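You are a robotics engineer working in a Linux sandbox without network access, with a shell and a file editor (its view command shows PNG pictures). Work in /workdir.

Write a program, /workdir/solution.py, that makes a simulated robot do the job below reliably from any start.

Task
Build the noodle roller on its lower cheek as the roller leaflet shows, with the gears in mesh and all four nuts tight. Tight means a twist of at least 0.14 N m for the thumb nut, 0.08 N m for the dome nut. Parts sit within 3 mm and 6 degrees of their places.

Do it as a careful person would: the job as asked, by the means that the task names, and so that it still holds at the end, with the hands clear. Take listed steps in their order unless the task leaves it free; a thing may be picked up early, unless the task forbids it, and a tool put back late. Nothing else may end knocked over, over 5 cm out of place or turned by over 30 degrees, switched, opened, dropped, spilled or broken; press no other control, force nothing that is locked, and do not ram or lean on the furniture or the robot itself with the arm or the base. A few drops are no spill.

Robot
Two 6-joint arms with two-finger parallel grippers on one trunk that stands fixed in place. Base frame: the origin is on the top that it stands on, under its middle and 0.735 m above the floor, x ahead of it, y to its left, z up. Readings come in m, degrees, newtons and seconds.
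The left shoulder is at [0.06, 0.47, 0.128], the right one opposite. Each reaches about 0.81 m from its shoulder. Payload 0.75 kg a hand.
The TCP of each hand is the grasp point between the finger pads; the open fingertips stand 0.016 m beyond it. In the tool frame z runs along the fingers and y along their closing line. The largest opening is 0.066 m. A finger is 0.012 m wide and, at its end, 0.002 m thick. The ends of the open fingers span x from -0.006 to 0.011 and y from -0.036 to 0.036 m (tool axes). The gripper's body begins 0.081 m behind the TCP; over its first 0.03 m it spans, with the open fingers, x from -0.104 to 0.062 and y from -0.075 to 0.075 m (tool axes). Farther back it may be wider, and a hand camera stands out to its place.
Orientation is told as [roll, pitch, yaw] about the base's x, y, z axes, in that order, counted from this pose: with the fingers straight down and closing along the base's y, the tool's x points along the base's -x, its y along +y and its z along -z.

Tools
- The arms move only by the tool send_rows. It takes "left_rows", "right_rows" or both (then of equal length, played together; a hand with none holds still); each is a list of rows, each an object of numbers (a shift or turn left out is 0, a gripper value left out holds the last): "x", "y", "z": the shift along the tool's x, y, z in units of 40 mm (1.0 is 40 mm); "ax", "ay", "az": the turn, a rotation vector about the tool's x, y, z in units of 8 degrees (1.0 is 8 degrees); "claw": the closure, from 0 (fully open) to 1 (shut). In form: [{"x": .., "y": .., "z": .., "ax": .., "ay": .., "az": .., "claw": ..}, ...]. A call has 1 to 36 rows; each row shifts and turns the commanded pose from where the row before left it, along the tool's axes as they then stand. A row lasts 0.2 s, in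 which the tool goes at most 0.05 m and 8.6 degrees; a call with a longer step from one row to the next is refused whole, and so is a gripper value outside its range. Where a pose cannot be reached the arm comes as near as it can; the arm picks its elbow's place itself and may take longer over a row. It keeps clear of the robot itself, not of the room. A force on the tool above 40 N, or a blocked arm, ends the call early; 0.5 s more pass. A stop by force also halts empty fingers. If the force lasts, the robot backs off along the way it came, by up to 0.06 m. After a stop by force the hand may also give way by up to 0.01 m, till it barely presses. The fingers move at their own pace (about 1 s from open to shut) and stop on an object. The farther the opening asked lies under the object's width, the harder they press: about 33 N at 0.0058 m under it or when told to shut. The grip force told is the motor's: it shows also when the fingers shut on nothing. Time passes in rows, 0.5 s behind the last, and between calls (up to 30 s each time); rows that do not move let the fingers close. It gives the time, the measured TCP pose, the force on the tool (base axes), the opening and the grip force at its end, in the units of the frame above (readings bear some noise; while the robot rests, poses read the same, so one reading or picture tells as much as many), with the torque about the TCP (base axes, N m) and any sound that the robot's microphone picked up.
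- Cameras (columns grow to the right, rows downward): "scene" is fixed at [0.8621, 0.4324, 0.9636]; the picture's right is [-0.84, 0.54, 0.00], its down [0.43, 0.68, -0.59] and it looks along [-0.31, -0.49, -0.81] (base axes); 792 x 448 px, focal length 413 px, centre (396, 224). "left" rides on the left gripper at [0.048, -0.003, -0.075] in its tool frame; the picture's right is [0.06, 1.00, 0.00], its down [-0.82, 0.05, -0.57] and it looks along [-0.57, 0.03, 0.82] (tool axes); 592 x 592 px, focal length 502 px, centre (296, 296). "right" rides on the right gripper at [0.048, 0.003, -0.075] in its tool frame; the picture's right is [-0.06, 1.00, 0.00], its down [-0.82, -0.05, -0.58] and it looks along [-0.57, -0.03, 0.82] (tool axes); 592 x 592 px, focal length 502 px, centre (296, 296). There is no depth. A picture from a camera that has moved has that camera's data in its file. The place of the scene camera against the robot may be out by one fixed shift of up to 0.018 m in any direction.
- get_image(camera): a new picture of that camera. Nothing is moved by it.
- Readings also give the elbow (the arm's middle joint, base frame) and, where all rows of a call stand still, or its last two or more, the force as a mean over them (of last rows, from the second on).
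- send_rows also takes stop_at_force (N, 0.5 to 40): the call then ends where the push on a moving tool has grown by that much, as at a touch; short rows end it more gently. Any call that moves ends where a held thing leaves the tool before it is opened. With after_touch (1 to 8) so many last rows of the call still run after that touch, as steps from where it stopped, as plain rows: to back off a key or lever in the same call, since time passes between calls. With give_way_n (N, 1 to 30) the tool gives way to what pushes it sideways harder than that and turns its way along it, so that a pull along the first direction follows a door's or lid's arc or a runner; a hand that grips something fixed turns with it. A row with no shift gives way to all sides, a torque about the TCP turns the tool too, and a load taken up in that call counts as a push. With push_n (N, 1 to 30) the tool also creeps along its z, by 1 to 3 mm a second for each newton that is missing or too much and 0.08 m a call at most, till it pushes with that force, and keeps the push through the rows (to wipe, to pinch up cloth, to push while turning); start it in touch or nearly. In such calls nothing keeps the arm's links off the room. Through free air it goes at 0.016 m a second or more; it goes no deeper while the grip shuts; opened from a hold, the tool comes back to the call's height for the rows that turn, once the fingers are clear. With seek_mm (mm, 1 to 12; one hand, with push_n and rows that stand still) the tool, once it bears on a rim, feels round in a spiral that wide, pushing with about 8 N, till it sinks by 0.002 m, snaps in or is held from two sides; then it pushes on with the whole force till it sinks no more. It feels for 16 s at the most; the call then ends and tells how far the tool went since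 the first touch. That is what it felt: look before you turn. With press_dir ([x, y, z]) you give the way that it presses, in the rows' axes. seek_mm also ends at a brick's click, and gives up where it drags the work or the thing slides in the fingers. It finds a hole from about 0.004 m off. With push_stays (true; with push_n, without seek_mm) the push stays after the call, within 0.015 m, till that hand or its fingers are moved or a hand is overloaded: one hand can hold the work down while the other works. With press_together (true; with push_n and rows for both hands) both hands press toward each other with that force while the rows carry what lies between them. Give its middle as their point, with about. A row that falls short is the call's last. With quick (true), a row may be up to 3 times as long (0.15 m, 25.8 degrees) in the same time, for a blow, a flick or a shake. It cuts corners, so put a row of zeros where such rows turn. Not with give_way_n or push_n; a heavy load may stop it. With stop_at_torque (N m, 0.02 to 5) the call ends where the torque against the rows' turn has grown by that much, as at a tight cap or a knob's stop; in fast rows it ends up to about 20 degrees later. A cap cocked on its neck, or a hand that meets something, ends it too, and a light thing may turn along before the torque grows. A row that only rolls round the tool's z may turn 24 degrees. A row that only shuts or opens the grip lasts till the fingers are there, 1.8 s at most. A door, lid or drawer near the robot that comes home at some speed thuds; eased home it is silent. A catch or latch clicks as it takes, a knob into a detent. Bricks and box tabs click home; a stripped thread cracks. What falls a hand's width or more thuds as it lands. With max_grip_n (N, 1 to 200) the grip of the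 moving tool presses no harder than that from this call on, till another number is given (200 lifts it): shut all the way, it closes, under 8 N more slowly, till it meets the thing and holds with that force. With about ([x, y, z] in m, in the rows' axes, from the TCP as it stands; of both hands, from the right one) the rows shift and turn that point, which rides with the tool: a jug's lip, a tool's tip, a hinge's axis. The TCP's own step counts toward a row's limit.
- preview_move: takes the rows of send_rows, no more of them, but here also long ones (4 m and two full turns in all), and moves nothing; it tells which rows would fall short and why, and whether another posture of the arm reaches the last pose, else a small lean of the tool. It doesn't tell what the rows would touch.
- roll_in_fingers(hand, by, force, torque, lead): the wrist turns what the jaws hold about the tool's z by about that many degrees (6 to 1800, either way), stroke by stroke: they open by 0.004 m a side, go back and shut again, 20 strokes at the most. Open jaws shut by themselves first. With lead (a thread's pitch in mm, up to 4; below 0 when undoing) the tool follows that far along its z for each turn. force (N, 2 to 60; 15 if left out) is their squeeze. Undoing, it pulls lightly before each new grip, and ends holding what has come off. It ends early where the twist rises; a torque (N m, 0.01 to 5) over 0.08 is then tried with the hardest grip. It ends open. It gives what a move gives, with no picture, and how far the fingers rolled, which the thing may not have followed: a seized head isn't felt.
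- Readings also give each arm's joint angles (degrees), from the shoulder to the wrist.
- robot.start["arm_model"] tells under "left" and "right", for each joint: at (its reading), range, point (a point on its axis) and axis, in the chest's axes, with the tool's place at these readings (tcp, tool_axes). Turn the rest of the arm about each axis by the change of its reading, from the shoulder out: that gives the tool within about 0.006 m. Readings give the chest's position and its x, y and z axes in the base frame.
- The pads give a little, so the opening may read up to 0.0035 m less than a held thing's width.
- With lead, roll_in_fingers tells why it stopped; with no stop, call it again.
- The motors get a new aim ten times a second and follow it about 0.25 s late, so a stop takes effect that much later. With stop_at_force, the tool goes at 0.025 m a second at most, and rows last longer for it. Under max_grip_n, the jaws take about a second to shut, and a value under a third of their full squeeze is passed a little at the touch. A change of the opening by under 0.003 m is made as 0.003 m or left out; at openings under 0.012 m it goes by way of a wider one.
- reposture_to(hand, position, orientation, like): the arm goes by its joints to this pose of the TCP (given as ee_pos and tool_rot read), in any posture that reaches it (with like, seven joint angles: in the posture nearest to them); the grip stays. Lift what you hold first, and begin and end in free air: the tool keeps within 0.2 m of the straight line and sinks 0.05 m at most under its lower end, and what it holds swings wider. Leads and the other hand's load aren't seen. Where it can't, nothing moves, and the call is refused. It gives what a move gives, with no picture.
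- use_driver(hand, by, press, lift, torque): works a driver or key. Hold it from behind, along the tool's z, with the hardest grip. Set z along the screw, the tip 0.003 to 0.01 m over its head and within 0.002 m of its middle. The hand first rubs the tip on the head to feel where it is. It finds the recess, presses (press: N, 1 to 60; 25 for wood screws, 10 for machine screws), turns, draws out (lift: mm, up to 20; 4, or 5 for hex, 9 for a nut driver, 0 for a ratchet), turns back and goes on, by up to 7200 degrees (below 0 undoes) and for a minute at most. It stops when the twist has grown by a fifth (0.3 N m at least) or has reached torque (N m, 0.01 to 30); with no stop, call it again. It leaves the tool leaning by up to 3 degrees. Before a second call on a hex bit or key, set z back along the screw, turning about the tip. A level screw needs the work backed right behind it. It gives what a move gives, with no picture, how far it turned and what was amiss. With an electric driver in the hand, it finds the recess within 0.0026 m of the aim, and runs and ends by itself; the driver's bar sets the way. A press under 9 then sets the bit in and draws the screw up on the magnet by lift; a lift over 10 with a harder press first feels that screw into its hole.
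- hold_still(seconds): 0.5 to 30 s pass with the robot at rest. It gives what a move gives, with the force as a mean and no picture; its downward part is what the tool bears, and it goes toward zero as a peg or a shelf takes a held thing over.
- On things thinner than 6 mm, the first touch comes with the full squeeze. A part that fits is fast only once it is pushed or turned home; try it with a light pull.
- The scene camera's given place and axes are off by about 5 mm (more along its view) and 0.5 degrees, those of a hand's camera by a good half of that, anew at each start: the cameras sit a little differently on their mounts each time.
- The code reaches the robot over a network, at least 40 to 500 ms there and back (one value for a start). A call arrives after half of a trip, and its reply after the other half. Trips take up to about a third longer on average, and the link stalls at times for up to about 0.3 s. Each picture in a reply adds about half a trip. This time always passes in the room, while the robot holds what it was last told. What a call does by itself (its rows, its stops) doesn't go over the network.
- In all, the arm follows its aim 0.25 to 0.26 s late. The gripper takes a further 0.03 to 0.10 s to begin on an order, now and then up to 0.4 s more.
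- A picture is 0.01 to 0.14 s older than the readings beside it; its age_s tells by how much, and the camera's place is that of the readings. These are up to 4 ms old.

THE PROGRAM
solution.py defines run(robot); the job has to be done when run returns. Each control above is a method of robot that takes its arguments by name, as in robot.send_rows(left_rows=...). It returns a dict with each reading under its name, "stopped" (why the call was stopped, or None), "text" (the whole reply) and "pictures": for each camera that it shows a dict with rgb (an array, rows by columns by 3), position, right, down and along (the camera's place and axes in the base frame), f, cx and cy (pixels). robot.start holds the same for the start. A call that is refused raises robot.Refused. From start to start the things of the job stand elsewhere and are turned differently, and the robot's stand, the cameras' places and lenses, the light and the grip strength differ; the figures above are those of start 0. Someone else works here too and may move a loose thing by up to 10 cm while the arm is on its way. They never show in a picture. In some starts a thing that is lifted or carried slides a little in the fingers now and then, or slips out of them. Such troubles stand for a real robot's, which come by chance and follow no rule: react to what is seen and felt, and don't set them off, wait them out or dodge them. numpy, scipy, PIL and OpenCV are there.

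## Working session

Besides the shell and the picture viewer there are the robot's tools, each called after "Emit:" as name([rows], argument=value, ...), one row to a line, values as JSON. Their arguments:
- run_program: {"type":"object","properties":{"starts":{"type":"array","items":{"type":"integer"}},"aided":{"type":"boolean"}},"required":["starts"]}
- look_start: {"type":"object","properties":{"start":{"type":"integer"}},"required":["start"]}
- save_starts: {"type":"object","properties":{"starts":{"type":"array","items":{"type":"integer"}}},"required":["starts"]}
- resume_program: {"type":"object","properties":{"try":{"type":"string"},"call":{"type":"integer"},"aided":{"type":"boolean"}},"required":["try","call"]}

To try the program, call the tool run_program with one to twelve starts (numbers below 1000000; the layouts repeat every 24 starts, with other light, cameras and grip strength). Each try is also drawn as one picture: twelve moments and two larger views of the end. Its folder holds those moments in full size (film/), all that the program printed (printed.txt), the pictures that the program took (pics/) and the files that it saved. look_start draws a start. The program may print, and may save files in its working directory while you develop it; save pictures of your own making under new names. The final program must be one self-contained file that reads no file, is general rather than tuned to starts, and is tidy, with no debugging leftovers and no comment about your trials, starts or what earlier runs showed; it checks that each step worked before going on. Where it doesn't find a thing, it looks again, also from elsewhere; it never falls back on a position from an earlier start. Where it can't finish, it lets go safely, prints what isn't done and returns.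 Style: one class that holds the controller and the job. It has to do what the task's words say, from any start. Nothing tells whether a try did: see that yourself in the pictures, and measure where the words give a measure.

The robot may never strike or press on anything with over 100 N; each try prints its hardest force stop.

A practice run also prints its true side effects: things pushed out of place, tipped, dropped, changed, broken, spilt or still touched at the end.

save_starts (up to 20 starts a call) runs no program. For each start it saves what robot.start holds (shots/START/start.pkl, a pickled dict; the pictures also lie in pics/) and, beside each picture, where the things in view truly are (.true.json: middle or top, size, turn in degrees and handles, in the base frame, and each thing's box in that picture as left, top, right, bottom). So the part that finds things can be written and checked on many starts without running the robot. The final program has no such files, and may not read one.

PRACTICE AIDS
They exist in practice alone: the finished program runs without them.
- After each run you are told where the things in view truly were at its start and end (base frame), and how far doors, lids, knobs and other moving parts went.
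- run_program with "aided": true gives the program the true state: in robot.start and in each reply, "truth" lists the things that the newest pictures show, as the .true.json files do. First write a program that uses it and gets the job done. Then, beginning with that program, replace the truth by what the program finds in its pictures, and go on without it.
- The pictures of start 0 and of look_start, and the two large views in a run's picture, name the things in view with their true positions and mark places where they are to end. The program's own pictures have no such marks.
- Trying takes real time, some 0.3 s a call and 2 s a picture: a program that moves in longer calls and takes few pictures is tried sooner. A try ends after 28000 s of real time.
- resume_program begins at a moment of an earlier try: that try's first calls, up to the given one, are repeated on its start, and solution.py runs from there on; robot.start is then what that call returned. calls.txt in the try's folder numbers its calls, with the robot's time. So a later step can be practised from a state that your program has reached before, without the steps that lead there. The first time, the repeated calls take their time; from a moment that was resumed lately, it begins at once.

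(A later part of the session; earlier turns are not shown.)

```bash
cd /workdir && wc -l src/*.py && ls runs | tail -20
```

```text
   279 src/a_geometry.py
   203 src/b_shapes.py
   503 src/c_vision.py
   383 src/d_control.py
    71 src/e_finding.py
   152 src/f_planning.py
   224 src/g_handling.py
   112 src/h_nuts.py
    78 src/i_job.py
  2005 total
015_start21
016_start14
017_start14
018_start12
018_start16
018_start17
018_start18
018_start20
018_start6
018_start8
018_start9
019_start0
019_start10
019_start13
019_start2
019_start6
019_start7
020_start0
020_start1
020_start2
```

```bash
cd /workdir && cat src/d_control.py
```

```text
# ---------------------------------------------------------------- the job

SURVEY = [(30, 50, 15, 0), (-10, -20, 35, 10), (-50, 190, 15, 0), (-70, 370, 15, 0), (70, 390, 15, 0), (220, 370, 10, 10),
          (220, 200, 10, 15), (210, 30, 10, 20), (40, 30, 0, 35), (220, 120, -25, 35), (210, 330, 25, 30),
          (40, 400, 30, 25), (-70, 340, -20, 25), (-30, 150, -30, 30)]
POSTS = [(0, 0.3), (-30, 0.3), (0, 0.36), (-30, 0.38)]
LIFT, HOVER, JAW_PLAY, BERTH = 25 * MM, 18 * MM, 7 * MM, 14 * MM
REGRIP_COST = 8.0
ASSEMBLY_MIDDLE = np.array([15, 0, 95]) * MM


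class Trouble(Exception):
    """A step did not work."""


class RollerBuilder:
    def __init__(self, robot):
        self.robot = robot
        self.arms, self.parts, self.views, self.fixtures = {}, [], [], list(FIXTURES)
        self.assembly, self.stances, self.in_work = np.eye(4), {}, None
        for hand in HANDS:
            model = robot.start["arm_model"][hand]
            self.arms[hand] = Record(
                hand=hand, shoulder=np.round(robot.start["chest position"], 3) + model["point"][1], base=np.eye(4),
                offsets=np.zeros(6), friction=np.zeros((6, 2)), doubt=FRICTION_DOUBT, held=None)
        self.read(robot.start)
        for hand, arm in self.arms.items():
            arm.aim = forward(arm, arm.told)
            arm.mount = inverse(arm.aim) @ picture_pose(robot.start["pictures"][hand])

    # ------------------------------------------------------------ moving

    def read(self, reply):
        """Takes over a reply's readings; the tool's pose sharpens the rounded joint angles."""
        self.reply = reply
        for hand, arm in self.arms.items():
            told = np.delete(reply[f"{hand}_joint angles"], 2)
            tool = forward(arm, told)
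            turn = Rotation.from_euler("xyz", reply[f"{hand}_tool_rot"], degrees=True).as_matrix() * (-1, 1, -1)
            miss = np.r_[Rotation.from_matrix(turn @ tool[:3, :3].T).as_rotvec(), reply[f"{hand}_ee_pos"] - tool[:3, 3]]
            weights = 1 / np.repeat([6e-4, 0.12 * MM], 3)
            slopes = jacobian(arm, told) * weights[:, None]
            arm.told = told + np.linalg.solve(slopes.T @ slopes + np.eye(6) / 0.03 ** 2, slopes.T @ (miss * weights))
            arm.width = reply[f"{hand}_width"]

    @staticmethod
    def joints(arm):
        return arm.told + arm.offsets

    def other(self, arm):
        return self.arms[HANDS[arm.hand == "left"]]

    def tool(self, arm):
        return arm.base @ forward(arm, self.joints(arm))

    @staticmethod
    def solve(arm, poses):
        return backward(arm, inverse(arm.base) @ poses)

    @staticmethod
    def margin(arm, joints):
        return np.minimum(joint_margin(joints), joint_margin(joints - arm.offsets))

    @staticmethod
    def rows_to(arm, aim):
        """Rows that command a pose in the base frame, or else an opening of the jaws."""
        if np.isscalar(aim):
            return [{"claw": float(np.clip(1 - aim / 0.066, 0, 1))}]
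        rows, start, change = [], arm.aim, untwist(inverse(arm.aim) @ aim)
        fastest = 8.4 if norm(np.delete(change, 2)) > 1e-7 else 23.9
        for share in np.linspace(0, 1, 2 + int(max(np.divide(gap(start, aim), (0.045, fastest)))))[1:]:
            step = untwist(inverse(arm.aim) @ start @ twist(change * share))
            values = np.r_[np.degrees(step[:3]) / 8, step[3:] / 0.04].round(5)
            rows.append(dict(zip(("ax", "ay", "az", "x", "y", "z"), values.tolist())))
            arm.aim = arm.aim @ twist(step)
        return rows

    def send(self, arm, aims, **options):
        """Commands a series of poses and openings; any stop but the one asked for is a trouble."""
        rows = [row for aim in aims for row in self.rows_to(arm, aim)]
        for first in range(0, len(rows), 36):
            self.read(self.robot.send_rows(**{f"{arm.hand}_rows": rows[first:first + 36]}, **options))
            stopped = self.reply["stopped"] or ("out of reach" if "out of reach" in self.reply["text"] else "")
            if "torque grew" in stopped:
                arm.aim = forward(arm, np.r_[backward(arm, arm.aim)[:5], arm.told[5]])
                self.synchronise(arm)
                return True
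            if stopped:
                arm.aim, arm.in_step = forward(arm, arm.told), False
                raise Trouble(f"the {arm.hand} arm stopped: {stopped}")
        return False

    def synchronise(self, arm):
        """Makes the commanded pose known again by commanding it outright; for free air only."""
        turn = Rotation.from_matrix(arm.aim[:3, :3] * (-1, 1, -1)).as_euler("xyz", degrees=True)
        self.read(self.robot.reposture_to(hand=arm.hand, position=arm.aim[:3, 3].tolist(), orientation=turn.tolist(),
                                          like=np.insert(arm.told, 2, 0).tolist()))
        arm.in_step = True

    def follow(self, arm, path, push=None, **options):
        """Runs through joint angles and openings, aiming as far past them as weight and friction hold each joint back.

        push is the downward force that the tool is to exert; without one it is in free air, and the friction is learnt.
        """
        start = before = self.joints(arm)
        slack, aims = np.zeros(6), []
        for joints in path:
            if np.isscalar(joints):
                aims.append(joints)
                continue
            slack, before = np.clip(slack + (joints - before) / LEAST_MOTION, -1, 1), joints
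            lever, ways = jacobian(arm, joints, (0, 0, -0.1))[5], np.c_[1 - slack, 1 + slack] / 2
            lead = LEAD + LEAD_PER_LEVER * lever + (DEAD_BAND - BAND_PER_LEVER * lever) * slack
            lead -= np.degrees((push or 0) * jacobian(arm, joints, FINGERTIP * (0, 0, 1))[5]) / STIFFNESS
            aims.append(forward(arm, joints - arm.offsets + lead + (ways * arm.friction).sum(1)))
        stopped = self.send(arm, aims, **options)
        if push is None:
            self.learn(arm, slack, before - self.joints(arm), self.joints(arm) - start)
        return stopped

    @staticmethod
    def learn(arm, slack, miss, motion):
        """Kalman step for how far each joint has to be overdriven backward and forward."""
        forgotten = min(1.0, 0.03 + np.abs(motion[:5]).max() / 50)
        doubt, ways = arm.doubt + forgotten * (FRICTION_DOUBT - arm.doubt), np.c_[1 - slack, 1 + slack] / 2
        driven, stuck = ~STICKY | (np.abs(slack) > 0.8), STICKY & (np.abs(motion) < 0.03)
        shared = (doubt * ways[:, None]).sum(2)
        gain = shared * (driven / ((shared * ways).sum(1) + AIM_NOISE ** 2))[:, None]
        arm.friction = np.clip(arm.friction + gain * (miss + 0.15 * slack * stuck)[:, None], -1, 1)
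        arm.doubt = doubt - (gain * ~stuck[:, None])[:, :, None] * shared[:, None]

    def line(self, arm, poses, point):
        """Joint angles for tool poses; a sticky joint is left alone where the others can place the point."""
        path, weights = [self.joints(arm)], 1 / np.r_[[np.radians(0.35)] * 3, 0.1 * MM, 0.1 * MM, 0.4 * MM]
        for exact in self.solve(arm, np.array(poses)):
            slopes, kept, best = jacobian(arm, exact, point) * weights[:, None], np.zeros(6, bool), exact
            for joint in (2, 0, 1):
                kept[joint] = True
                change = (path[-1] - exact) * kept
                change[~kept] = np.linalg.lstsq(slopes[:, ~kept], -slopes @ change, rcond=None)[0]
                kept[joint] = norm(slopes @ change) < 1.5
                best = exact + change if kept[joint] else best
            path.append(best)
        return path[1:]

    def glide(self, arm, goal, step=8 * MM, point=FINGERTIP, **options):
        """Goes straight to a pose, in steps of at most this length."""
        start = self.tool(arm)
        change = untwist(inverse(start) @ goal)
        count = int(max(norm(change[3:]), 0.15 * norm(change[:3])) / step) + 1
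        poses = [start @ twist(change * (k + 1) / count) for k in range(count)]
        self.follow(arm, self.line(arm, poses, point), **options)

    def settle(self, arm, goal, point=FINGERTIP):
        """Corrects the tool's pose until the sticky joints are right and a point of the tool is in its place."""
        for attempt in range(12):
            wanted = self.line(arm, [goal], point)[0] - self.joints(arm)
            miss = placed(goal, point) - placed(self.tool(arm), point)
            if norm(miss) < (0.9 + attempt / 10) * MM and (attempt > 4 or np.abs(wanted[STICKY]).max() < 0.06):
                return
            self.glide(arm, goal, point=point)

    def jaws(self, arm, opening, **options):
        self.send(arm, [opening], **options)

    # ------------------------------------------------------------ keeping clear

    def solids(self, *skipped):
        """Everything that stands on the table."""
        return self.fixtures + [solid for part in self.parts if not part.holder and all(part is not s for s in skipped)
                                for solid in solids_at(part.pose, part.shape.solids)]

    def body(self, arm, joints=None):
        return solids_at(arm.base, arm_solids(arm, self.joints(arm) if joints is None else joints))

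    def obstacles(self, arm, *skipped):
        return self.solids(*skipped) + self.body(self.other(arm))

    @staticmethod
    def room(arm, joints, solids, opening, load=np.zeros((0, 3)), caution=1.0):
        """How much room the arm has, with the points of a load in its tool frame."""
        elbow, wrist, tool = (arm.base @ link for link in links(arm, joints))
        limbs = np.vstack([placed(elbow, UPPER_ARM_BALLS), np.linspace(elbow[:3, 3], wrist[:3, 3], 10)])
        return min(clearance(limbs, LIMB_RADII, solids),
                   clearance(placed(tool, np.vstack([hand_points(opening), load])),
                             np.r_[caution * HAND_MARGIN, np.zeros(len(load))], solids))

    @staticmethod
    def between(arm, start, goal, distance=0.036, angle=7.5):
        """A straight way in joint space, in steps of at most this size, without its start."""
        poses = forward(arm, np.linspace(start, goal, 9))
        count = max(max(d / distance, a / angle) for d, a in map(gap, poses, poses[1:])) * 8
        return np.linspace(start, goal, int(count) + 2)[1:]

    def passage(self, arm, ends):
        """A test of straight ways in joint space; only what is near at one of the ends may be passed closely there."""
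        load = placed(arm.held.grip, arm.held.shape.points) if arm.held else np.zeros((0, 3))
        places, everything = forward(arm, ends)[:, :3, 3], self.obstacles(arm)

        def room(joints, solids):
            return self.room(arm, joints, solids, arm.width, load)

        def clear(joints):
            widening = 0.12 * np.maximum(norm(forward(arm, joints)[:3, 3] - places) - 0.015, 0) - MM
            return room(joints, everything) > BERTH or all(
                room(joints, solids) > min(BERTH, *widening + spare) for spare, solids in groups.items())

        def free(a, b):
            steps = self.between(arm, a, b, 0.008, 4)
            return all(clear(joints) for first in (4, 0, 2, 6, 1, 3, 5, 7) for joints in steps[first::8])

        groups = {}
        for solid in everything:
            groups.setdefault(tuple(room(end, [solid]) for end in ends), []).append(solid)
        return free

    def exits(self, arm, joints):
        """Ways straight up from a pose, as far as the arm reaches and nothing comes nearer."""
        solids, ways = self.obstacles(arm), [[joints]]
        spare = min(BERTH, self.room(arm, joints, solids, arm.width) - MM)
        for higher in self.solve(arm, shift(z=np.arange(1, 8) * 0.025) @ arm.base @ forward(arm, joints)):
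            if self.margin(arm, higher) < 1 or self.room(arm, higher, solids, arm.width) < spare:
                break
            ways.append(ways[-1] + [higher])
        return ways

    def route(self, arm, goal):
        """Corners of a free way to the goal: ways branch out from both ends, straight up at first, until two meet."""
        if self.margin(arm, goal) < -8 or self.room(arm, goal, self.body(self.other(arm)), arm.width) < 0:
            raise Trouble(f"the {arm.hand} arm cannot go there")
        ends = np.array([self.joints(arm), goal])
        free, trees, chance = self.passage(arm, ends), [self.exits(arm, end) for end in ends], np.random.default_rng(0)

        def pairs():
            yield from sorted(product(*trees), key=lambda pair: len(pair[0]) ** 2 + len(pair[1]) ** 2)
            for side in np.arange(1200) % 2:
                way = trees[side][chance.integers(len(trees[side]))]
                corner = way[-1] + chance.normal((0, -5, 3, 0, 0, 0), (4, 4, 7, 9, 9, 15)) * chance.uniform(0.3, 2.5)
                if self.margin(arm, corner) > 1 and free(way[-1], corner):
                    trees[side].append(way + [corner])
                    highest = sorted(trees[1 - side], key=lambda other: -forward(arm, other[-1])[2, 3])
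                    for other in highest[0], highest[chance.integers(len(highest))]:
                        yield (other, trees[1][-1]) if side else (trees[0][-1], other)

        for out, back in pairs():
            if free(out[-1], back[-1]):
                way, rest = out[:1], out[1:] + back[::-1]
                while rest:
                    rest = rest[next((k for k in range(len(rest) - 1, 0, -1) if free(way[-1], rest[k])), 0):]
                    way.append(rest.pop(0))
                return way
        raise Trouble(f"the {arm.hand} arm finds no free way")

    def travel(self, arm, goal):
        way = self.route(arm, goal)
        self.follow(arm, np.vstack([self.between(arm, a, b) for a, b in zip(way, way[1:])]))

    def park(self, arm):
        if np.abs(self.joints(arm) - PARKED)[:3].max() > 6:
            self.travel(arm, np.r_[PARKED[:5], self.joints(arm)[5]])

    def make_way(self, arm, *tools):
        """Sends the other hand to watch the assembly from a post that is clear of these poses of this hand."""
        def clear(joints, post):
            return self.room(arm, joints, self.body(other, post), FULL_OPENING, caution=5) > 0.01

        other, work = self.other(arm), self.solve(arm, np.array(tools))
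        post = next((post for post in other.posts if all(clear(joints, post) for joints in work)), PARKED)
        if np.abs(self.joints(other) - post).max() > 4:
            if not clear(self.joints(arm), post):
                self.park(arm)
            self.travel(other, post)
        if other.width < FULL_OPENING - 2 * MM:
            self.jaws(other, FULL_OPENING)
        if not other.in_step:
            self.synchronise(other)

    # ------------------------------------------------------------ looking

    def snapshot(self, arm):
        view = make_view(self.robot.get_image(camera=arm.hand)["pictures"][arm.hand], self.tool(arm) @ arm.mount)
        view.arm, view.told, view.blockers = arm, arm.told, self.body(self.other(arm))
        mask_fingers(view, arm.mount, arm.width + (MM if arm.held else 0))
        return view

    def viewpoint(self, arm, target, swing, slant, distance, lowest=0.0):
        """Joint angles that aim the camera at a point, or None.

        It looks as nearly as it can at this slant from straight down, and swung aside from the arm's direction.
        """
        direction = spin("z", heading(target - placed(arm.base, arm.shoulder)) + swing) @ spin("y", 180 - slant)
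        poses = leaning(*grid(np.arange(0, 360, 10), np.arange(-60, 90, 5)))
        cameras = poses @ arm.mount @ spin("x", 6)
        poses[:, :3, 3] = target - cameras[:, :3, 2] * distance - cameras[:, :3, 3]
        joints = self.solve(arm, poses)
        cost = np.degrees(np.arccos(np.clip(cameras[:, :3, 2] @ direction[:3, 2], -1, 1)))
        cost += 0.04 * np.abs(joints - self.joints(arm)).sum(1)
        usable, solids = np.flatnonzero((self.margin(arm, joints) > 2) & (poses[:, 2, 3] > lowest)), self.obstacles(arm)
        return next((joints[index] for index in sorted(usable, key=cost.item)
                     if self.room(arm, joints[index], solids, FULL_OPENING) > 0.012), None)

    def look(self, arm, *aim, **options):
        """Takes a picture from a viewpoint; None where the arm does not get there."""
        joints = self.viewpoint(arm, *aim, **options)
        if joints is None:
            return None
        self.travel(arm, joints)
        self.jaws(arm, FULL_OPENING)
        return self.snapshot(arm)

    def sight(self, view, doubt):
        """Locates a hand camera's view on the board and keeps that for the arm's calibration."""
        cheeks = [part.pose for part in self.parts if "cheek" in part.kind and not part.holder]
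        view.located, view.information = locate_camera(view, cheeks, self.solids(), doubt)

    def calibrate(self, arm):
        """Fits the joints' offsets, the arm's place and the camera's turn to the located views."""
        views = [view for view in self.views if view.arm is arm]
        told, seen = np.array([view.told for view in views]), inverse(np.array([view.located for view in views]))
        floor = np.diag(np.repeat([np.radians(0.05), 0.2 * MM], 3) ** 2)
        weights = [np.linalg.cholesky(inverse(4 * inverse(view.information + np.eye(6)) + floor)).T for view in views]
        scales = np.r_[[3] * 6, np.radians([0.35, 0.35, 0]), 0.02, 0.02, 0.003, np.radians([0.3, 0.3])]

        def misfit(values):
            change = values * scales
            arm.offsets, arm.base = change[:6], self.base @ about(arm.shoulder, twist(change[6:12]))
            arm.mount = about(FINGERTIP, twist(np.r_[change[12:], 0, 0, 0, 0])) @ arm.first_mount
            off = seen @ arm.base @ forward(arm, told + arm.offsets) @ arm.mount
            off = np.c_[Rotation.from_matrix(off[:, :3, :3]).as_rotvec(), off[:, :3, 3]]
            return np.r_[(weights @ off[..., None]).ravel(), values]

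        values = least_squares(misfit, 0 * scales, loss="soft_l1").x
        misfit(least_squares(misfit, values, loss="cauchy", f_scale=2).x)
        for view in views:
            view.pose = arm.base @ forward(arm, view.told + arm.offsets) @ arm.mount

    def find_bench(self):
        """Moves the hands out of the scene camera's way and finds the board and the leaflet."""
        for arm in self.arms.values():
            way = [arm.told, arm.told - (0, 16, 0, 0, 0, 0), PARKED]
            self.follow(arm, np.vstack([self.between(arm, a, b) for a, b in zip(way, way[1:])]))
            self.synchronise(arm)
        picture = self.robot.get_image(camera="scene")["pictures"]["scene"]
        given = picture_pose(picture)
        self.scene = make_view(picture, given)
        board, match = find_board(self.scene)
        if match < 0.5:
            raise Trouble("the roller board is not to be seen")
        for kind, place in KIT_PLACES:
            self.add(kind, shift(*np.array(place) * MM))
        self.scene.pose = inverse(board) @ given
        self.sight(self.scene, 1)
        self.scene.pose = self.scene.located
        board = given @ inverse(self.scene.pose)
        self.base = inverse(shift(*board[:2, 3]) @ spin("z", yaw_of(board)))
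        self.leaflet, = solids_at(find_leaflet(self.scene)[0], LEAFLET.solids)
        self.fixtures.append(self.leaflet)
        for arm in self.arms.values():
            arm.base = self.base

    def add(self, kind, pose):
        """Notes a part; home is its pose in the assembly, once it belongs to that."""
        home = pose if kind in ("lower cheek", "rod") else None
        self.parts.append(Record(kind=kind, shape=SHAPES[kind], pose=pose, holder=None, home=home))

    def survey(self, arm):
        """Photographs the arm's half of the table, and calibrates the arm on these pictures."""
        side, given_mount, views = -SIDE[arm.hand], arm.mount, []
        for number, (x, y, swing, slant) in enumerate(SURVEY):
            target = np.array([x, side * y, 15]) * MM
            view = self.look(arm, target, side * swing, slant, 0.1 + 0.25 / np.cos(np.radians(slant)), lowest=0.22)
            if view is None:
                continue
            views.append(view)
            arm.first_mount = locate_mount(views, given_mount)
            self.sight(view, 5 if number < 2 else 1.5)
            self.views.append(view)
            self.calibrate(arm)
        self.park(arm)
        posts = [self.viewpoint(arm, ASSEMBLY_MIDDLE, side * swing, 62, distance) for swing, distance in POSTS]
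        arm.posts = [post for post in posts if post is not None]
```

```bash
cd /workdir && cat src/e_finding.py src/f_planning.py src/g_handling.py
```

```text
    # ------------------------------------------------------------ finding parts

    def missing(self):
        return Counter(seat.kind for seat in SEATS) - Counter(part.kind for part in self.parts)

    def forget(self, part):
        self.parts = [other for other in self.parts if other is not part]

    def detect(self, views):
        """Adds the missing kinds of parts that the views show."""
        for view in views:
            colour = mat_colour(view, self.solids())
            view.mat = view.arm.mat = view.arm.mat if colour is None else colour
        peaks = tint_peaks(views, self.solids())
        for material, kinds in MATERIALS.items():
            for strength, place in peaks[material][:9]:
                wanted, solids = [kind for kind in kinds if kind in self.missing()], self.solids()
                if wanted and clearance(place[None], 0, solids[1:]) > 5 * MM and distances(place, self.leaflet) > 0.025:
                    share, kind, pose = self.recognise(wanted, views, place, solids)
                    LOG('detect', kind, round(share, 2), round(strength, 2), place * 1e3)
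                    if share > 0.59:
                        self.add(kind, at_rest(SHAPES[kind], pose))

    @staticmethod
    def recognise(kinds, views, place, solids):
        """Which of these kinds fits best near a place; the usual attitudes are tried first."""
        best = 0.0, None, None
        for stage in (0, 1):
            for kind in kinds:
                if best[0] < 0.67:
                    reach = 0.35 * SHAPES[kind].radius + 7 * MM
                    pose, share = search(SHAPES[kind], ATTITUDES[kind][stage], views, place, reach, solids)
                    best = max(best, (share, kind, pose), key=lambda fit: fit[0])
        return best

    def confirm(self, part, views):
        """Fits a loose part anew where it was last, and forgets it if it is not there."""
        seen, share = self.refit(part, part.pose, views, [5, 5, 5, 3, 3, 3])
        LOG('confirm', part.kind, DIFF(shift(*part.pose[:3, 3]), seen, part.pose), '%.2f' % share)
        part.pose = at_rest(part.shape, seen)
        if share < 0.6:
            self.forget(part)

    def refind(self, part):
        """Looks for a loose part at and round the place where it was last."""
        place = placed(part.pose, part.shape.middle) * (1, 1, 0) + (0, 0, 0.025)
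        arm = min(self.arms.values(), key=lambda arm: norm(place - placed(arm.base, arm.shoulder)))
        self.park(self.other(arm))
        views = [self.look(arm, place, swing, slant, 0.24 + part.shape.radius, lowest=0.1)
                 for swing, slant in ((0, 5), (55, 38), (-55, 38))]
        views = [view for view in views if view]
        self.confirm(part, views)
        if views and part.kind in self.missing():
            self.detect(views)

    def search_bench(self, turn):
        """Looks over the whole bench again, from other places in each turn, and finds the loose parts anew."""
        views = []
        for arm in self.arms.values():
            self.park(self.other(arm))
            side = -SIDE[arm.hand]
            for x, y, swing, slant in SURVEY:
                target = np.array([x + 45 * np.cos(2 * turn), side * y + 45 * np.sin(2 * turn), 15]) * MM
                views.append(self.look(arm, target, (-1) ** turn * side * swing, slant + 6, 0.36, lowest=0.2))
        views = [view for view in views if view]
        for part in self.parts:
            if part.home is None:
                middle = placed(part.pose, part.shape.middle)
                self.confirm(part, varied([view for view in views if in_sight(view, middle[None])[0]], middle, 5))
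        self.detect(views)

    # ------------------------------------------------------------ choosing grips

    def stance(self, arm, tools, opening, solids, rise):
        """Joint angles for tool poses that the hand has to leave straight upward, and what speaks against each."""
        joints, raised = self.solve(arm, tools), self.solve(arm, shift(z=rise) @ tools)
        margin = np.minimum(self.margin(arm, joints), self.margin(arm, raised))
        slope, upward = np.abs(tools[:, 2, 1]), tools[:, 2, 2]
        lowest = (tools[:, 2, :3] @ HAND_CORNERS.T).min(1) + tools[:, 2, 3]
        cost = 25 / (np.abs(margin) + 3) + 12 * slope + 4 * (1 + upward)
        cost[(margin < 0) | (slope > 0.5) | (upward > 0.1) | (lowest < 2 * MM)] = np.inf
        return Record(arm=arm, joints=joints, cost=cost, opening=opening, solids=solids, crowding={})

    def crowding(self, stance, index):
        """What the things around add to the cost of one of a stance's poses."""
        if index not in stance.crowding:
            hand = stance.arm, stance.joints[index], stance.solids, stance.opening
            room = self.room(*hand, caution=3.5)
            free = room > 0 or (room > -0.012 and self.room(*hand, caution=0.5) > 0)
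            stance.crowding[index] = -0.5 * min(room, 0) / MM if free else np.inf
        return stance.crowding[index]

    def easiest(self, stance, bound=np.inf):
        """The cost and the number of a stance's best pose; the number is None if no cost is under the bound."""
        best = None
        for index in np.argsort(stance.cost):
            if stance.cost[index] >= bound:
                break
            if stance.cost[index] + self.crowding(stance, index) < bound:
                bound, best = stance.cost[index] + stance.crowding[index], index
        return bound, best

    def grips(self, arm, part, site, pose, rise):
        """The stance for a site's grips, with the part in a pose."""
        key = arm.hand, id(site), pose.tobytes()
        if key not in self.stances:
            solids = self.solids(part) + solids_at(pose, part.shape.solids)
            self.stances[key] = self.stance(arm, pose @ site.tools, site.width + JAW_PLAY, solids, rise)
        return self.stances[key]

    def transfer(self, part, start, goal=None, bound=np.inf):
        """The best way to bring a part to a pose, or else to its seat, in one grip; None if none is under the bound."""
        end, rise = (self.seat_pose(part), part.seat.depth + HOVER) if goal is None else (goal, LIFT)
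        keyed = goal is None or part.shape.period == 360
        turns, plan = np.arange(0, 360, keyed * part.shape.period or 10), None
        for site, arm in product(GRIP_SITES[part.kind], self.arms.values()):
            take = self.grips(arm, part, site, start, LIFT)
            costs = take.cost + site.cost + site.blindness * (goal is None)
            first = np.flatnonzero(costs < bound)
            if not len(first):
                continue
            put = self.grips(arm, part, site, end, rise)
            first, turn = grid(first, turns)
            last = (first + turn * len(AZIMUTHS) // 360) % len(AZIMUTHS)
            costs = costs[first] + put.cost[last] + abs(take.joints[first] - put.joints[last])[:, 5] / 80
            for k in np.argsort(costs):
                if costs[k] >= bound:
                    break
                known = costs[k] + put.crowding.get(last[k], 0)
                if known < bound and known + self.crowding(take, first[k]) < bound:
                    cost = costs[k] + take.crowding[first[k]] + self.crowding(put, last[k])
                    if cost < bound:
                        bound, plan = cost, Record(cost=cost, part=part, arm=arm, site=site, tool=site.tools[first[k]],
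                                                   turn=spin("z", turn[k]), goal=goal)
        return plan

    def free_spots(self, part):
        """Roomy places on the board: one handy for each arm, and one for both."""
        x, y = grid(np.arange(-0.03, 0.205, 0.01), np.arange(-0.33, 0.335, 0.01))
        spots, cramped = np.c_[x, y, np.full_like(x, BOARD_TOP)], 0
        things = [solid for solid in self.solids(part) if solid is not self.fixtures[0]]
        for height, wanted, weight in ((0.005, part.shape.radius + 0.03, 10), (0.11, 0.095, 2)):
            room = np.min([distances(spots + (0, 0, height), solid) for solid in things], axis=0)
            cramped += weight * np.maximum(wanted - room, 0)
        far = [abs(norm((spots - placed(arm.base, arm.shoulder))[:, :2]) - 0.45) for arm in self.arms.values()]
        return spots[np.unique([(cramped + strain).argmin() for strain in (*far, np.maximum(*far))])]

    def resting_places(self, part):
        """Poses in which the part can be set down, each with the upright pose at the same place."""
        own = [shift(*np.array(place) * MM) for kind, place in KIT_PLACES if kind == part.kind and kind != "sleeve"]
        places = [(pose, pose) for pose in own]
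        for spot in self.free_spots(part):
            poses = [resting(part.shape, attitude, spot) for attitude in RESTS[part.kind]]
            places += [(pose, (own + poses)[0]) for pose in poses]
        return sorted(places, key=lambda place: tilt_of(place[0]) > 45)

    def choose(self, seat):
        """The next move toward filling a seat: straight there, or to where the part can be gripped better."""
        self.stances, best = {}, Record(cost=90.0, part=None)
        parts = [part for part in self.parts if part.kind == seat.kind and part.home is None]
        for part in parts:
            part.seat, part.turn = seat, np.eye(4)
            part.mate = min(self.fitted(seat.mate), key=lambda mate: norm((mate.home - seat.pose)[:3, 3]))
            best = self.transfer(part, part.pose, None, best.cost) or best
        for part in parts:
            for goal, upright in self.resting_places(part) if best.cost > REGRIP_COST + 5 else []:
                lying = int(tilt_of(goal) > 45)
                allowed = best.cost - REGRIP_COST * (1 + lying)
                first = self.transfer(part, part.pose, goal, allowed - 2)
                for end, more in [(None, 0)] + lying * [(upright, 2 * REGRIP_COST)] if first else []:
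                    second = self.transfer(part, goal, end, allowed - first.cost - more)
                    if second:
                        first.cost += second.cost + more + best.cost - allowed
                        best = first
                        break
        if best.part is None:
            raise Trouble(f"no {seat.kind} is found within reach")
        return best

    # ------------------------------------------------------------ choosing how to turn nuts

    def rolled(self, arm, tool, angle):
        """Joint angles for a tool pose, but with the wrist rolled clockwise to an angle."""
        joints = self.solve(arm, tool)
        joints[..., 5] = SIDE[arm.hand] * angle + arm.offsets[5]
        return joints

    def sweep(self, arm, tool, opening, solids):
        """The wrist angles between which a hand can roll farthest without touching anything."""
        angles, best, first = np.arange(-160, 161, 8), (0, 0), None
        for angle in angles:
            if self.room(arm, self.rolled(arm, tool, angle), solids, opening, caution=0.5) < 0.5 * MM:
                first = None
            elif first is None:
                first = angle
            elif angle - first > best[1] - best[0]:
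                best = first, angle
        return best

    def nut_stances(self, nut):
        """Ways to stand over the seated nut as upright as an arm's reach allows, the best first."""
        thread, stances = THREADS[nut.kind], []
        centre = placed(self.seat_pose(nut), (0, 0, thread.middle))
        for arm, swing in product(self.arms.values(), (0, -25, 25, -50, 50)):
            leans = np.arange(0, 46)
            tools = leaning(heading(centre - placed(arm.base, arm.shoulder)) + swing, leans) @ shift(z=-NUT_DEPTH)
            raised = self.rolled(arm, shift(*centre) @ shift(z=10 * MM) @ tools @ shift(z=-HOVER), 0)
            for index in np.flatnonzero(self.margin(arm, raised) > 0)[:1]:
                first, last = self.sweep(arm, shift(*centre) @ tools[index], thread.opening, self.solids(nut))
                if last > first:
                    cost = leans[index] + 1000 / (last - first) + abs(swing) / 50
                    stances.append(Record(cost=cost, arm=arm, tool=tools[index], lean=leans[index]))
        return sorted(stances, key=lambda stance: stance.cost)

    def crank_grip(self, stance, nut):
        """A grip on the crank's knob for the other hand, clear of the one that rolls over the nut; or None."""
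        (crank,), site, arm = self.fitted("crank"), GRIP_SITES["crank"][1], stance.arm
        tool = shift(*placed(self.seat_pose(nut), (0, 0, THREADS[nut.kind].middle))) @ stance.tool
        solids = self.solids() + solids_at(tool, ROLLING_HAND) + self.body(arm, self.solve(arm, tool))[-1:]
        holds = self.stance(self.other(arm), crank.pose @ site.tools, site.width + JAW_PLAY, solids, LIFT)
        _, index = self.easiest(holds)
        return None if index is None else site.tools[index]

    # ------------------------------------------------------------ handling parts

    def refit(self, part, pose, views, spread, pivot=None):
        """A part's pose fitted to the views from a guess that is a few millimetres off, and the share seen."""
        solids = self.solids(part)
        for sharpness, reaches in ((1.6, (6, 5, 4, 3)), (4, (4, 3, 2, 2))):
            close = closeups(views, placed(pose, part.shape.middle), part.shape.radius + 5 * MM, sharpness)
            pose = fit_shape(part.shape, pose, close, spread, reaches, solids, pivot)
        return pose, agreement(part.shape, pose, close, solids)

    def play(self, arm, part):
        """The freedom of a part between a hand's fingers, or just let go by them."""
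        ahead, axis = unit(np.cross(self.tool(arm)[:3, 1], part.pose[:3, 2])), part.pose[:3, 2]
        pivot = frame(np.c_[ahead, np.cross(axis, ahead), axis], placed(part.pose, part.site.centre))
        yaw = 4 if part.shape.period else 0.01
        return pivot, [0.5, 2, yaw, 2, 0.4, 1.5] if part.holder else [1.5, 1.5, yaw, 1, 1, 3]

    def check_grip(self, arm):
        """Sees how the part lies in the fingers."""
        part, tool = arm.held, self.tool(arm)
        part.pose = tool @ part.grip
        pivot, spread = self.play(arm, part)
        seen, share = self.refit(part, part.pose, [self.snapshot(arm)], spread, pivot)
        LOG('grip', part.kind, DIFF(pivot, seen, part.pose), '%.2f' % share, arm.width)
        part.grip = inverse(tool) @ seen

    def pick(self, plan):
        arm, part, width = plan.arm, plan.part, plan.site.width
        self.make_way(arm, part.pose @ plan.tool)
        grasp = self.solve(arm, part.pose @ plan.tool)
        opening = next((width + play for play in (0.018, 0.012) if self.room(arm, grasp, self.solids(), width + play) > 0),
                       width + JAW_PLAY)
        self.jaws(arm, opening, max_grip_n=200)
        self.travel(arm, self.solve(arm, shift(z=LIFT) @ part.pose @ plan.tool))
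        self.glide(arm, shift(z=LIFT - 8 * MM) @ part.pose @ plan.tool)
        yaw = 3 if part.shape.period or 5 < tilt_of(part.pose) < 175 else 0.01
        seen, share = self.refit(part, part.pose, [self.snapshot(arm)], [0.01, 0.01, yaw, 2, 2, 0.1])
        LOG('pick', part.kind, plan.arm.hand, 'L%d' % ((180 - tilt_of(plan.tool)) * np.sign(plan.tool[2, 0])), 'c%d' % plan.cost, 'stage' if plan.goal is not None else '', (seen - part.pose)[:3, 3] * 1e3, '%.2f' % share)
        if share < 0.45:
            raise Trouble(f"the {part.kind} is not where it was")
        part.pose, part.site, part.turn = seen, plan.site, plan.turn
        self.grasp(arm, part, plan.tool)
        self.glide(arm, shift(z=LIFT) @ self.tool(arm), 5 * MM)
        self.check_grip(arm)

    def grasp(self, arm, part, tool):
        """Comes down to a tool pose given in the part's frame, and shuts the fingers there."""
        self.glide(arm, shift(z=3 * MM) @ part.pose @ tool)
        self.settle(arm, shift(z=0.7 * MM) @ part.pose @ tool)
        self.jaws(arm, 0)
        if not -5 * MM < arm.width - part.site.width < 2 * MM:
            raise Trouble(f"the fingers missed the {part.kind}")
        off = placed(inverse(self.tool(arm)) @ part.pose, part.site.centre) - placed(inverse(tool), part.site.centre)
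        part.grip = shift(*off * (1, 0, 1)) @ inverse(tool)
        arm.held, part.holder = part, arm

    def release(self, arm):
        """Lets go of the part and rises from it."""
        part = arm.held
        self.glide(arm, self.tool(arm), push=0)
        part.pose = self.tool(arm) @ part.grip
        self.jaws(arm, part.site.width + JAW_PLAY)
        arm.held = part.holder = None
        self.glide(arm, shift(z=LIFT) @ self.tool(arm))

    def set_down(self, arm, goal):
        """Puts the held part down on the bench and sees how it has come to rest."""
        part, tool = arm.held, goal @ inverse(arm.held.grip)
        self.make_way(arm, tool)
        self.travel(arm, self.solve(arm, shift(z=LIFT) @ tool))
        self.check_grip(arm)
        if "roller" in part.kind and tilt_of(goal) < 1:
            tool = goal @ inverse(part.grip)
        lowest = [placed(pose, part.shape.points)[:, 2].min() for pose in (goal, tool @ part.grip)]
        tool = shift(z=lowest[0] - lowest[1]) @ tool
        self.glide(arm, shift(z=4 * MM) @ tool)
        self.glide(arm, tool, 2 * MM, push=1.5)
        self.release(arm)
        self.refind(part)

    def put_aside(self, arm):
        """Sets the held part down wherever its present grip allows."""
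        part = arm.held
        turns = spin("z", np.arange(0, 360, 360 if part.shape.period == 360 else 15))
        goals = np.vstack([goal @ turns for goal, _ in self.resting_places(part)])
        stance = self.stance(arm, goals @ inverse(part.grip), part.site.width + JAW_PLAY, self.solids(), LIFT)
        stance.cost += REGRIP_COST * 2 * (tilt_of(goals) > 45)
        _, index = self.easiest(stance)
        if index is None:
            raise Trouble(f"there is no place to put the {part.kind} down")
        self.set_down(arm, goals[index])

    # ------------------------------------------------------------ assembling

    def fitted(self, kind=None):
        return [part for part in self.parts if part.home is not None and kind in (None, part.kind)]

    def inspect(self, arm, part):
        """Fits the assembly, which may have slid in its nest, and a part at it to the pictures of both hands.

        All ends up as this arm sees it; the other camera gets a motion of its own. Returns the share seen of the part.
        """
        views = [self.snapshot(arm), self.snapshot(self.other(arm))]
        members = [member for member in self.fitted() if member is not part]
        self.assembly = shift(*self.assembly[:2, 3]) @ spin("z", yaw_of(self.assembly))
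        if part.holder:
            part.pose = self.tool(arm) @ part.grip
        middle = self.assembly @ shift(*ASSEMBLY_MIDDLE)
        freedoms = [self.play(arm, part), (middle, [0.3, 0.3, 1, 1.5, 1.5, 0.7]), (middle, [0.3, 0.3, 0.3, 1, 1, 1])]
        views[1].movers, movers = [2], [[0]]
        LOG(quiet=(P0 := part.pose, V0 := views[1].pose))
        for member in members:
            member.pose, turning = self.assembly @ member.home, member.kind in TURNING
            movers.append([1])
            if turning or member is part.mate:
                movers[-1] = [len(freedoms), 1]
                freedoms.append((member.pose, [0.25, 0.25, 5 if turning else 0.01, 0.2, 0.2, 0.1]))
        for sharpness, reaches in ((1, (6, 5, 4, 3)), (4, (4, 3, 2, 2))):
            close = closeups(views, placed(part.pose, part.shape.middle), 0.2, sharpness)
            bodies = [(body.shape, body.pose, numbers) for body, numbers in zip([part] + members, movers)]
            motions = fit_bodies(bodies, freedoms, close, reaches, self.solids(part, *members))
            for body, numbers in zip([part] + members, movers):
                body.pose = moved(body.pose, motions, numbers)
            self.assembly = motions[1] @ self.assembly
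            for view in views + close:
                view.pose = inverse(moved(np.eye(4), motions, view.movers)) @ view.pose
        for member in members:
            member.home = member.home @ spin("z", yaw_of(inverse(self.assembly @ member.home) @ member.pose))
        if part.holder:
            part.grip = inverse(self.tool(arm)) @ part.pose
        share = agreement(part.shape, part.pose, close, self.solids(part))
        LOG('see', DIFF(freedoms[0][0], part.pose, P0), '%.2f' % share, 'A', DIFF(middle, self.assembly, np.eye(4)), 'O', DIFF(middle, views[1].pose, V0)[3:], 'M', (part.mate.pose @ inverse(self.assembly @ part.mate.home) @ part.pose - part.pose)[:2, 3] * 1e3)
        return share

    @staticmethod
    def seat_pose(part):
        """Where the part is to end, going by how its mate stands now."""
        pose = part.mate.pose @ inverse(part.mate.home) @ part.seat.pose @ part.turn
        return pose @ spin("z", wrapped(yaw_of(part.mate.pose) - yaw_of(pose), 90) if part.kind in KEYED else 0)

    def height(self, arm, goal):
        return (self.tool(arm) @ arm.held.grip - goal)[2, 3]

    def lower(self, arm, goal, stride, push=0, sway=0):
        """Takes the held part a stride down toward its goal, swaying it round with the wrist; returns its height."""
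        tool, point, height = goal @ inverse(arm.held.grip), arm.held.grip[:3, 3], self.height(arm, goal)
        count = 13 if sway else 2 + int(stride / (6 * MM))
        heights = np.linspace(height, max(height - stride, -MM), count + 1)[1:]
        path = np.array(self.line(arm, shift(z=heights) @ tool, point))
        phase = np.arange(count) * 2 * np.pi / 5
        circle_round = np.c_[np.cos(phase), np.sin(phase)] * sway * np.sqrt(np.sin(np.linspace(0.3, np.pi, count)).clip(0))[:, None]
        path[:, 3:5] += circle_round @ np.linalg.pinv(jacobian(arm, path[0], point)[3:5, 3:5]).T
        self.follow(arm, path, push=push)
        LOG(' low %.0f %d %.1f' % (stride * 1e3, push, sway * 1e3), (self.tool(arm) @ arm.held.grip - goal)[:3, 3] * 1e3)
        return self.height(arm, goal)

    def hover(self, arm):
        """Brings the held part just over its mate, looking until both stay as they were seen."""
        part = arm.held
        for _ in range(4):
            tool = self.seat_pose(part) @ inverse(part.grip)
            self.glide(arm, shift(z=part.seat.depth + 9 * MM) @ tool, point=part.grip[:3, 3])
            if self.inspect(arm, part) < 0.35:
                raise Trouble(f"the {part.kind} has shifted in the fingers")
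            distance, angle = gap(tool, self.seat_pose(part) @ inverse(part.grip))
            if distance < 3 * MM and angle < 3:
                break
        self.settle(arm, shift(z=part.seat.depth + 3 * MM) @ self.seat_pose(part) @ inverse(part.grip), part.grip[:3, 3])

    def sink(self, arm, goal, until, hardest):
        """Lowers the part to a height, pushing harder and swaying where it sticks; tells whether it got there."""
        part, height, push = arm.held, self.height(arm, goal), 0
        while height > until and push <= hardest:
            stride = 30 * MM if part.kind == "sleeve" and height < part.seat.depth - 10 * MM else 8 * MM
            before, height = height, self.lower(arm, goal, *((2 * MM, push, 1.3 * MM) if push else (stride,)))
            push = 0 if before - height > (2 * MM if push else 0.6 * stride) else 2 * push or 2
        return height <= until

    def mesh(self, arm):
        """Turns the second gear, and its roller with it, until its teeth drop between those of the first."""
        gear, (first,) = arm.held, self.fitted("gear")
        if not self.sink(arm, self.seat_pose(gear), 19 * MM, 16):
            return
        for trial in (0, 0, 4, -4, 8, -8):
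            self.inspect(arm, gear)
            phase = yaw_of(first.home) + yaw_of(inverse(self.assembly) @ gear.pose)
            turn = spin("z", yaw_of(inverse(self.seat_pose(gear)) @ gear.pose) + wrapped(15 - phase, 30) + trial)
            LOG('mesh', phase, yaw_of(turn))
            gear.mate.home, gear.mate.pose = gear.mate.home @ turn, gear.mate.pose @ turn
            self.glide(arm, shift(z=13 * MM) @ self.seat_pose(gear) @ inverse(gear.grip), point=gear.grip[:3, 3], push=0)
            if self.sink(arm, self.seat_pose(gear), 7 * MM, 4):
                return

    def insert(self, arm):
        """Puts the held part into its seat; a nut goes as far as the start of its thread."""
        part, depth = arm.held, arm.held.seat.depth
        way = shift(z=np.linspace(depth + HOVER, 0, 4)) @ self.seat_pose(part) @ inverse(part.grip)
        self.make_way(arm, *way)
        self.travel(arm, self.solve(arm, way[0]))
        for _ in range(5):
            self.hover(arm)
            if self.sink(arm, self.seat_pose(part), depth - 3 * MM, 4):
                break
        else:
            raise Trouble(f"the {part.kind} does not enter")
        if part.kind == "gear" and self.fitted("gear"):
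            self.mesh(arm)
        home = depth - 3 * MM if part.kind in THREADS else 1.5 * MM
        for hardest in (8, 16, 16):
            if not arm.held:
                self.grasp(arm, part, inverse(part.grip))
            self.sink(arm, self.seat_pose(part), home, hardest)
            self.release(arm)
            share = self.inspect(arm, part)
            off = (part.pose - self.seat_pose(part))[:3, 3]
            LOG('seated', part.kind, off * 1e3, 'yaw %.1f' % yaw_of(inverse(self.seat_pose(part)) @ part.pose))
            if share < 0.35 or norm(off[:2]) > 3 * MM:
                break
            if norm(off[:2]) < 2 * MM and off[2] < home:
                part.home = part.seat.pose @ spin("z", yaw_of(inverse(self.assembly @ part.seat.pose) @ part.pose))
                part.home = shift(z=off[2] * (part.kind in THREADS)) @ part.home
                return
        raise Trouble(f"the {part.kind} does not go home")
```

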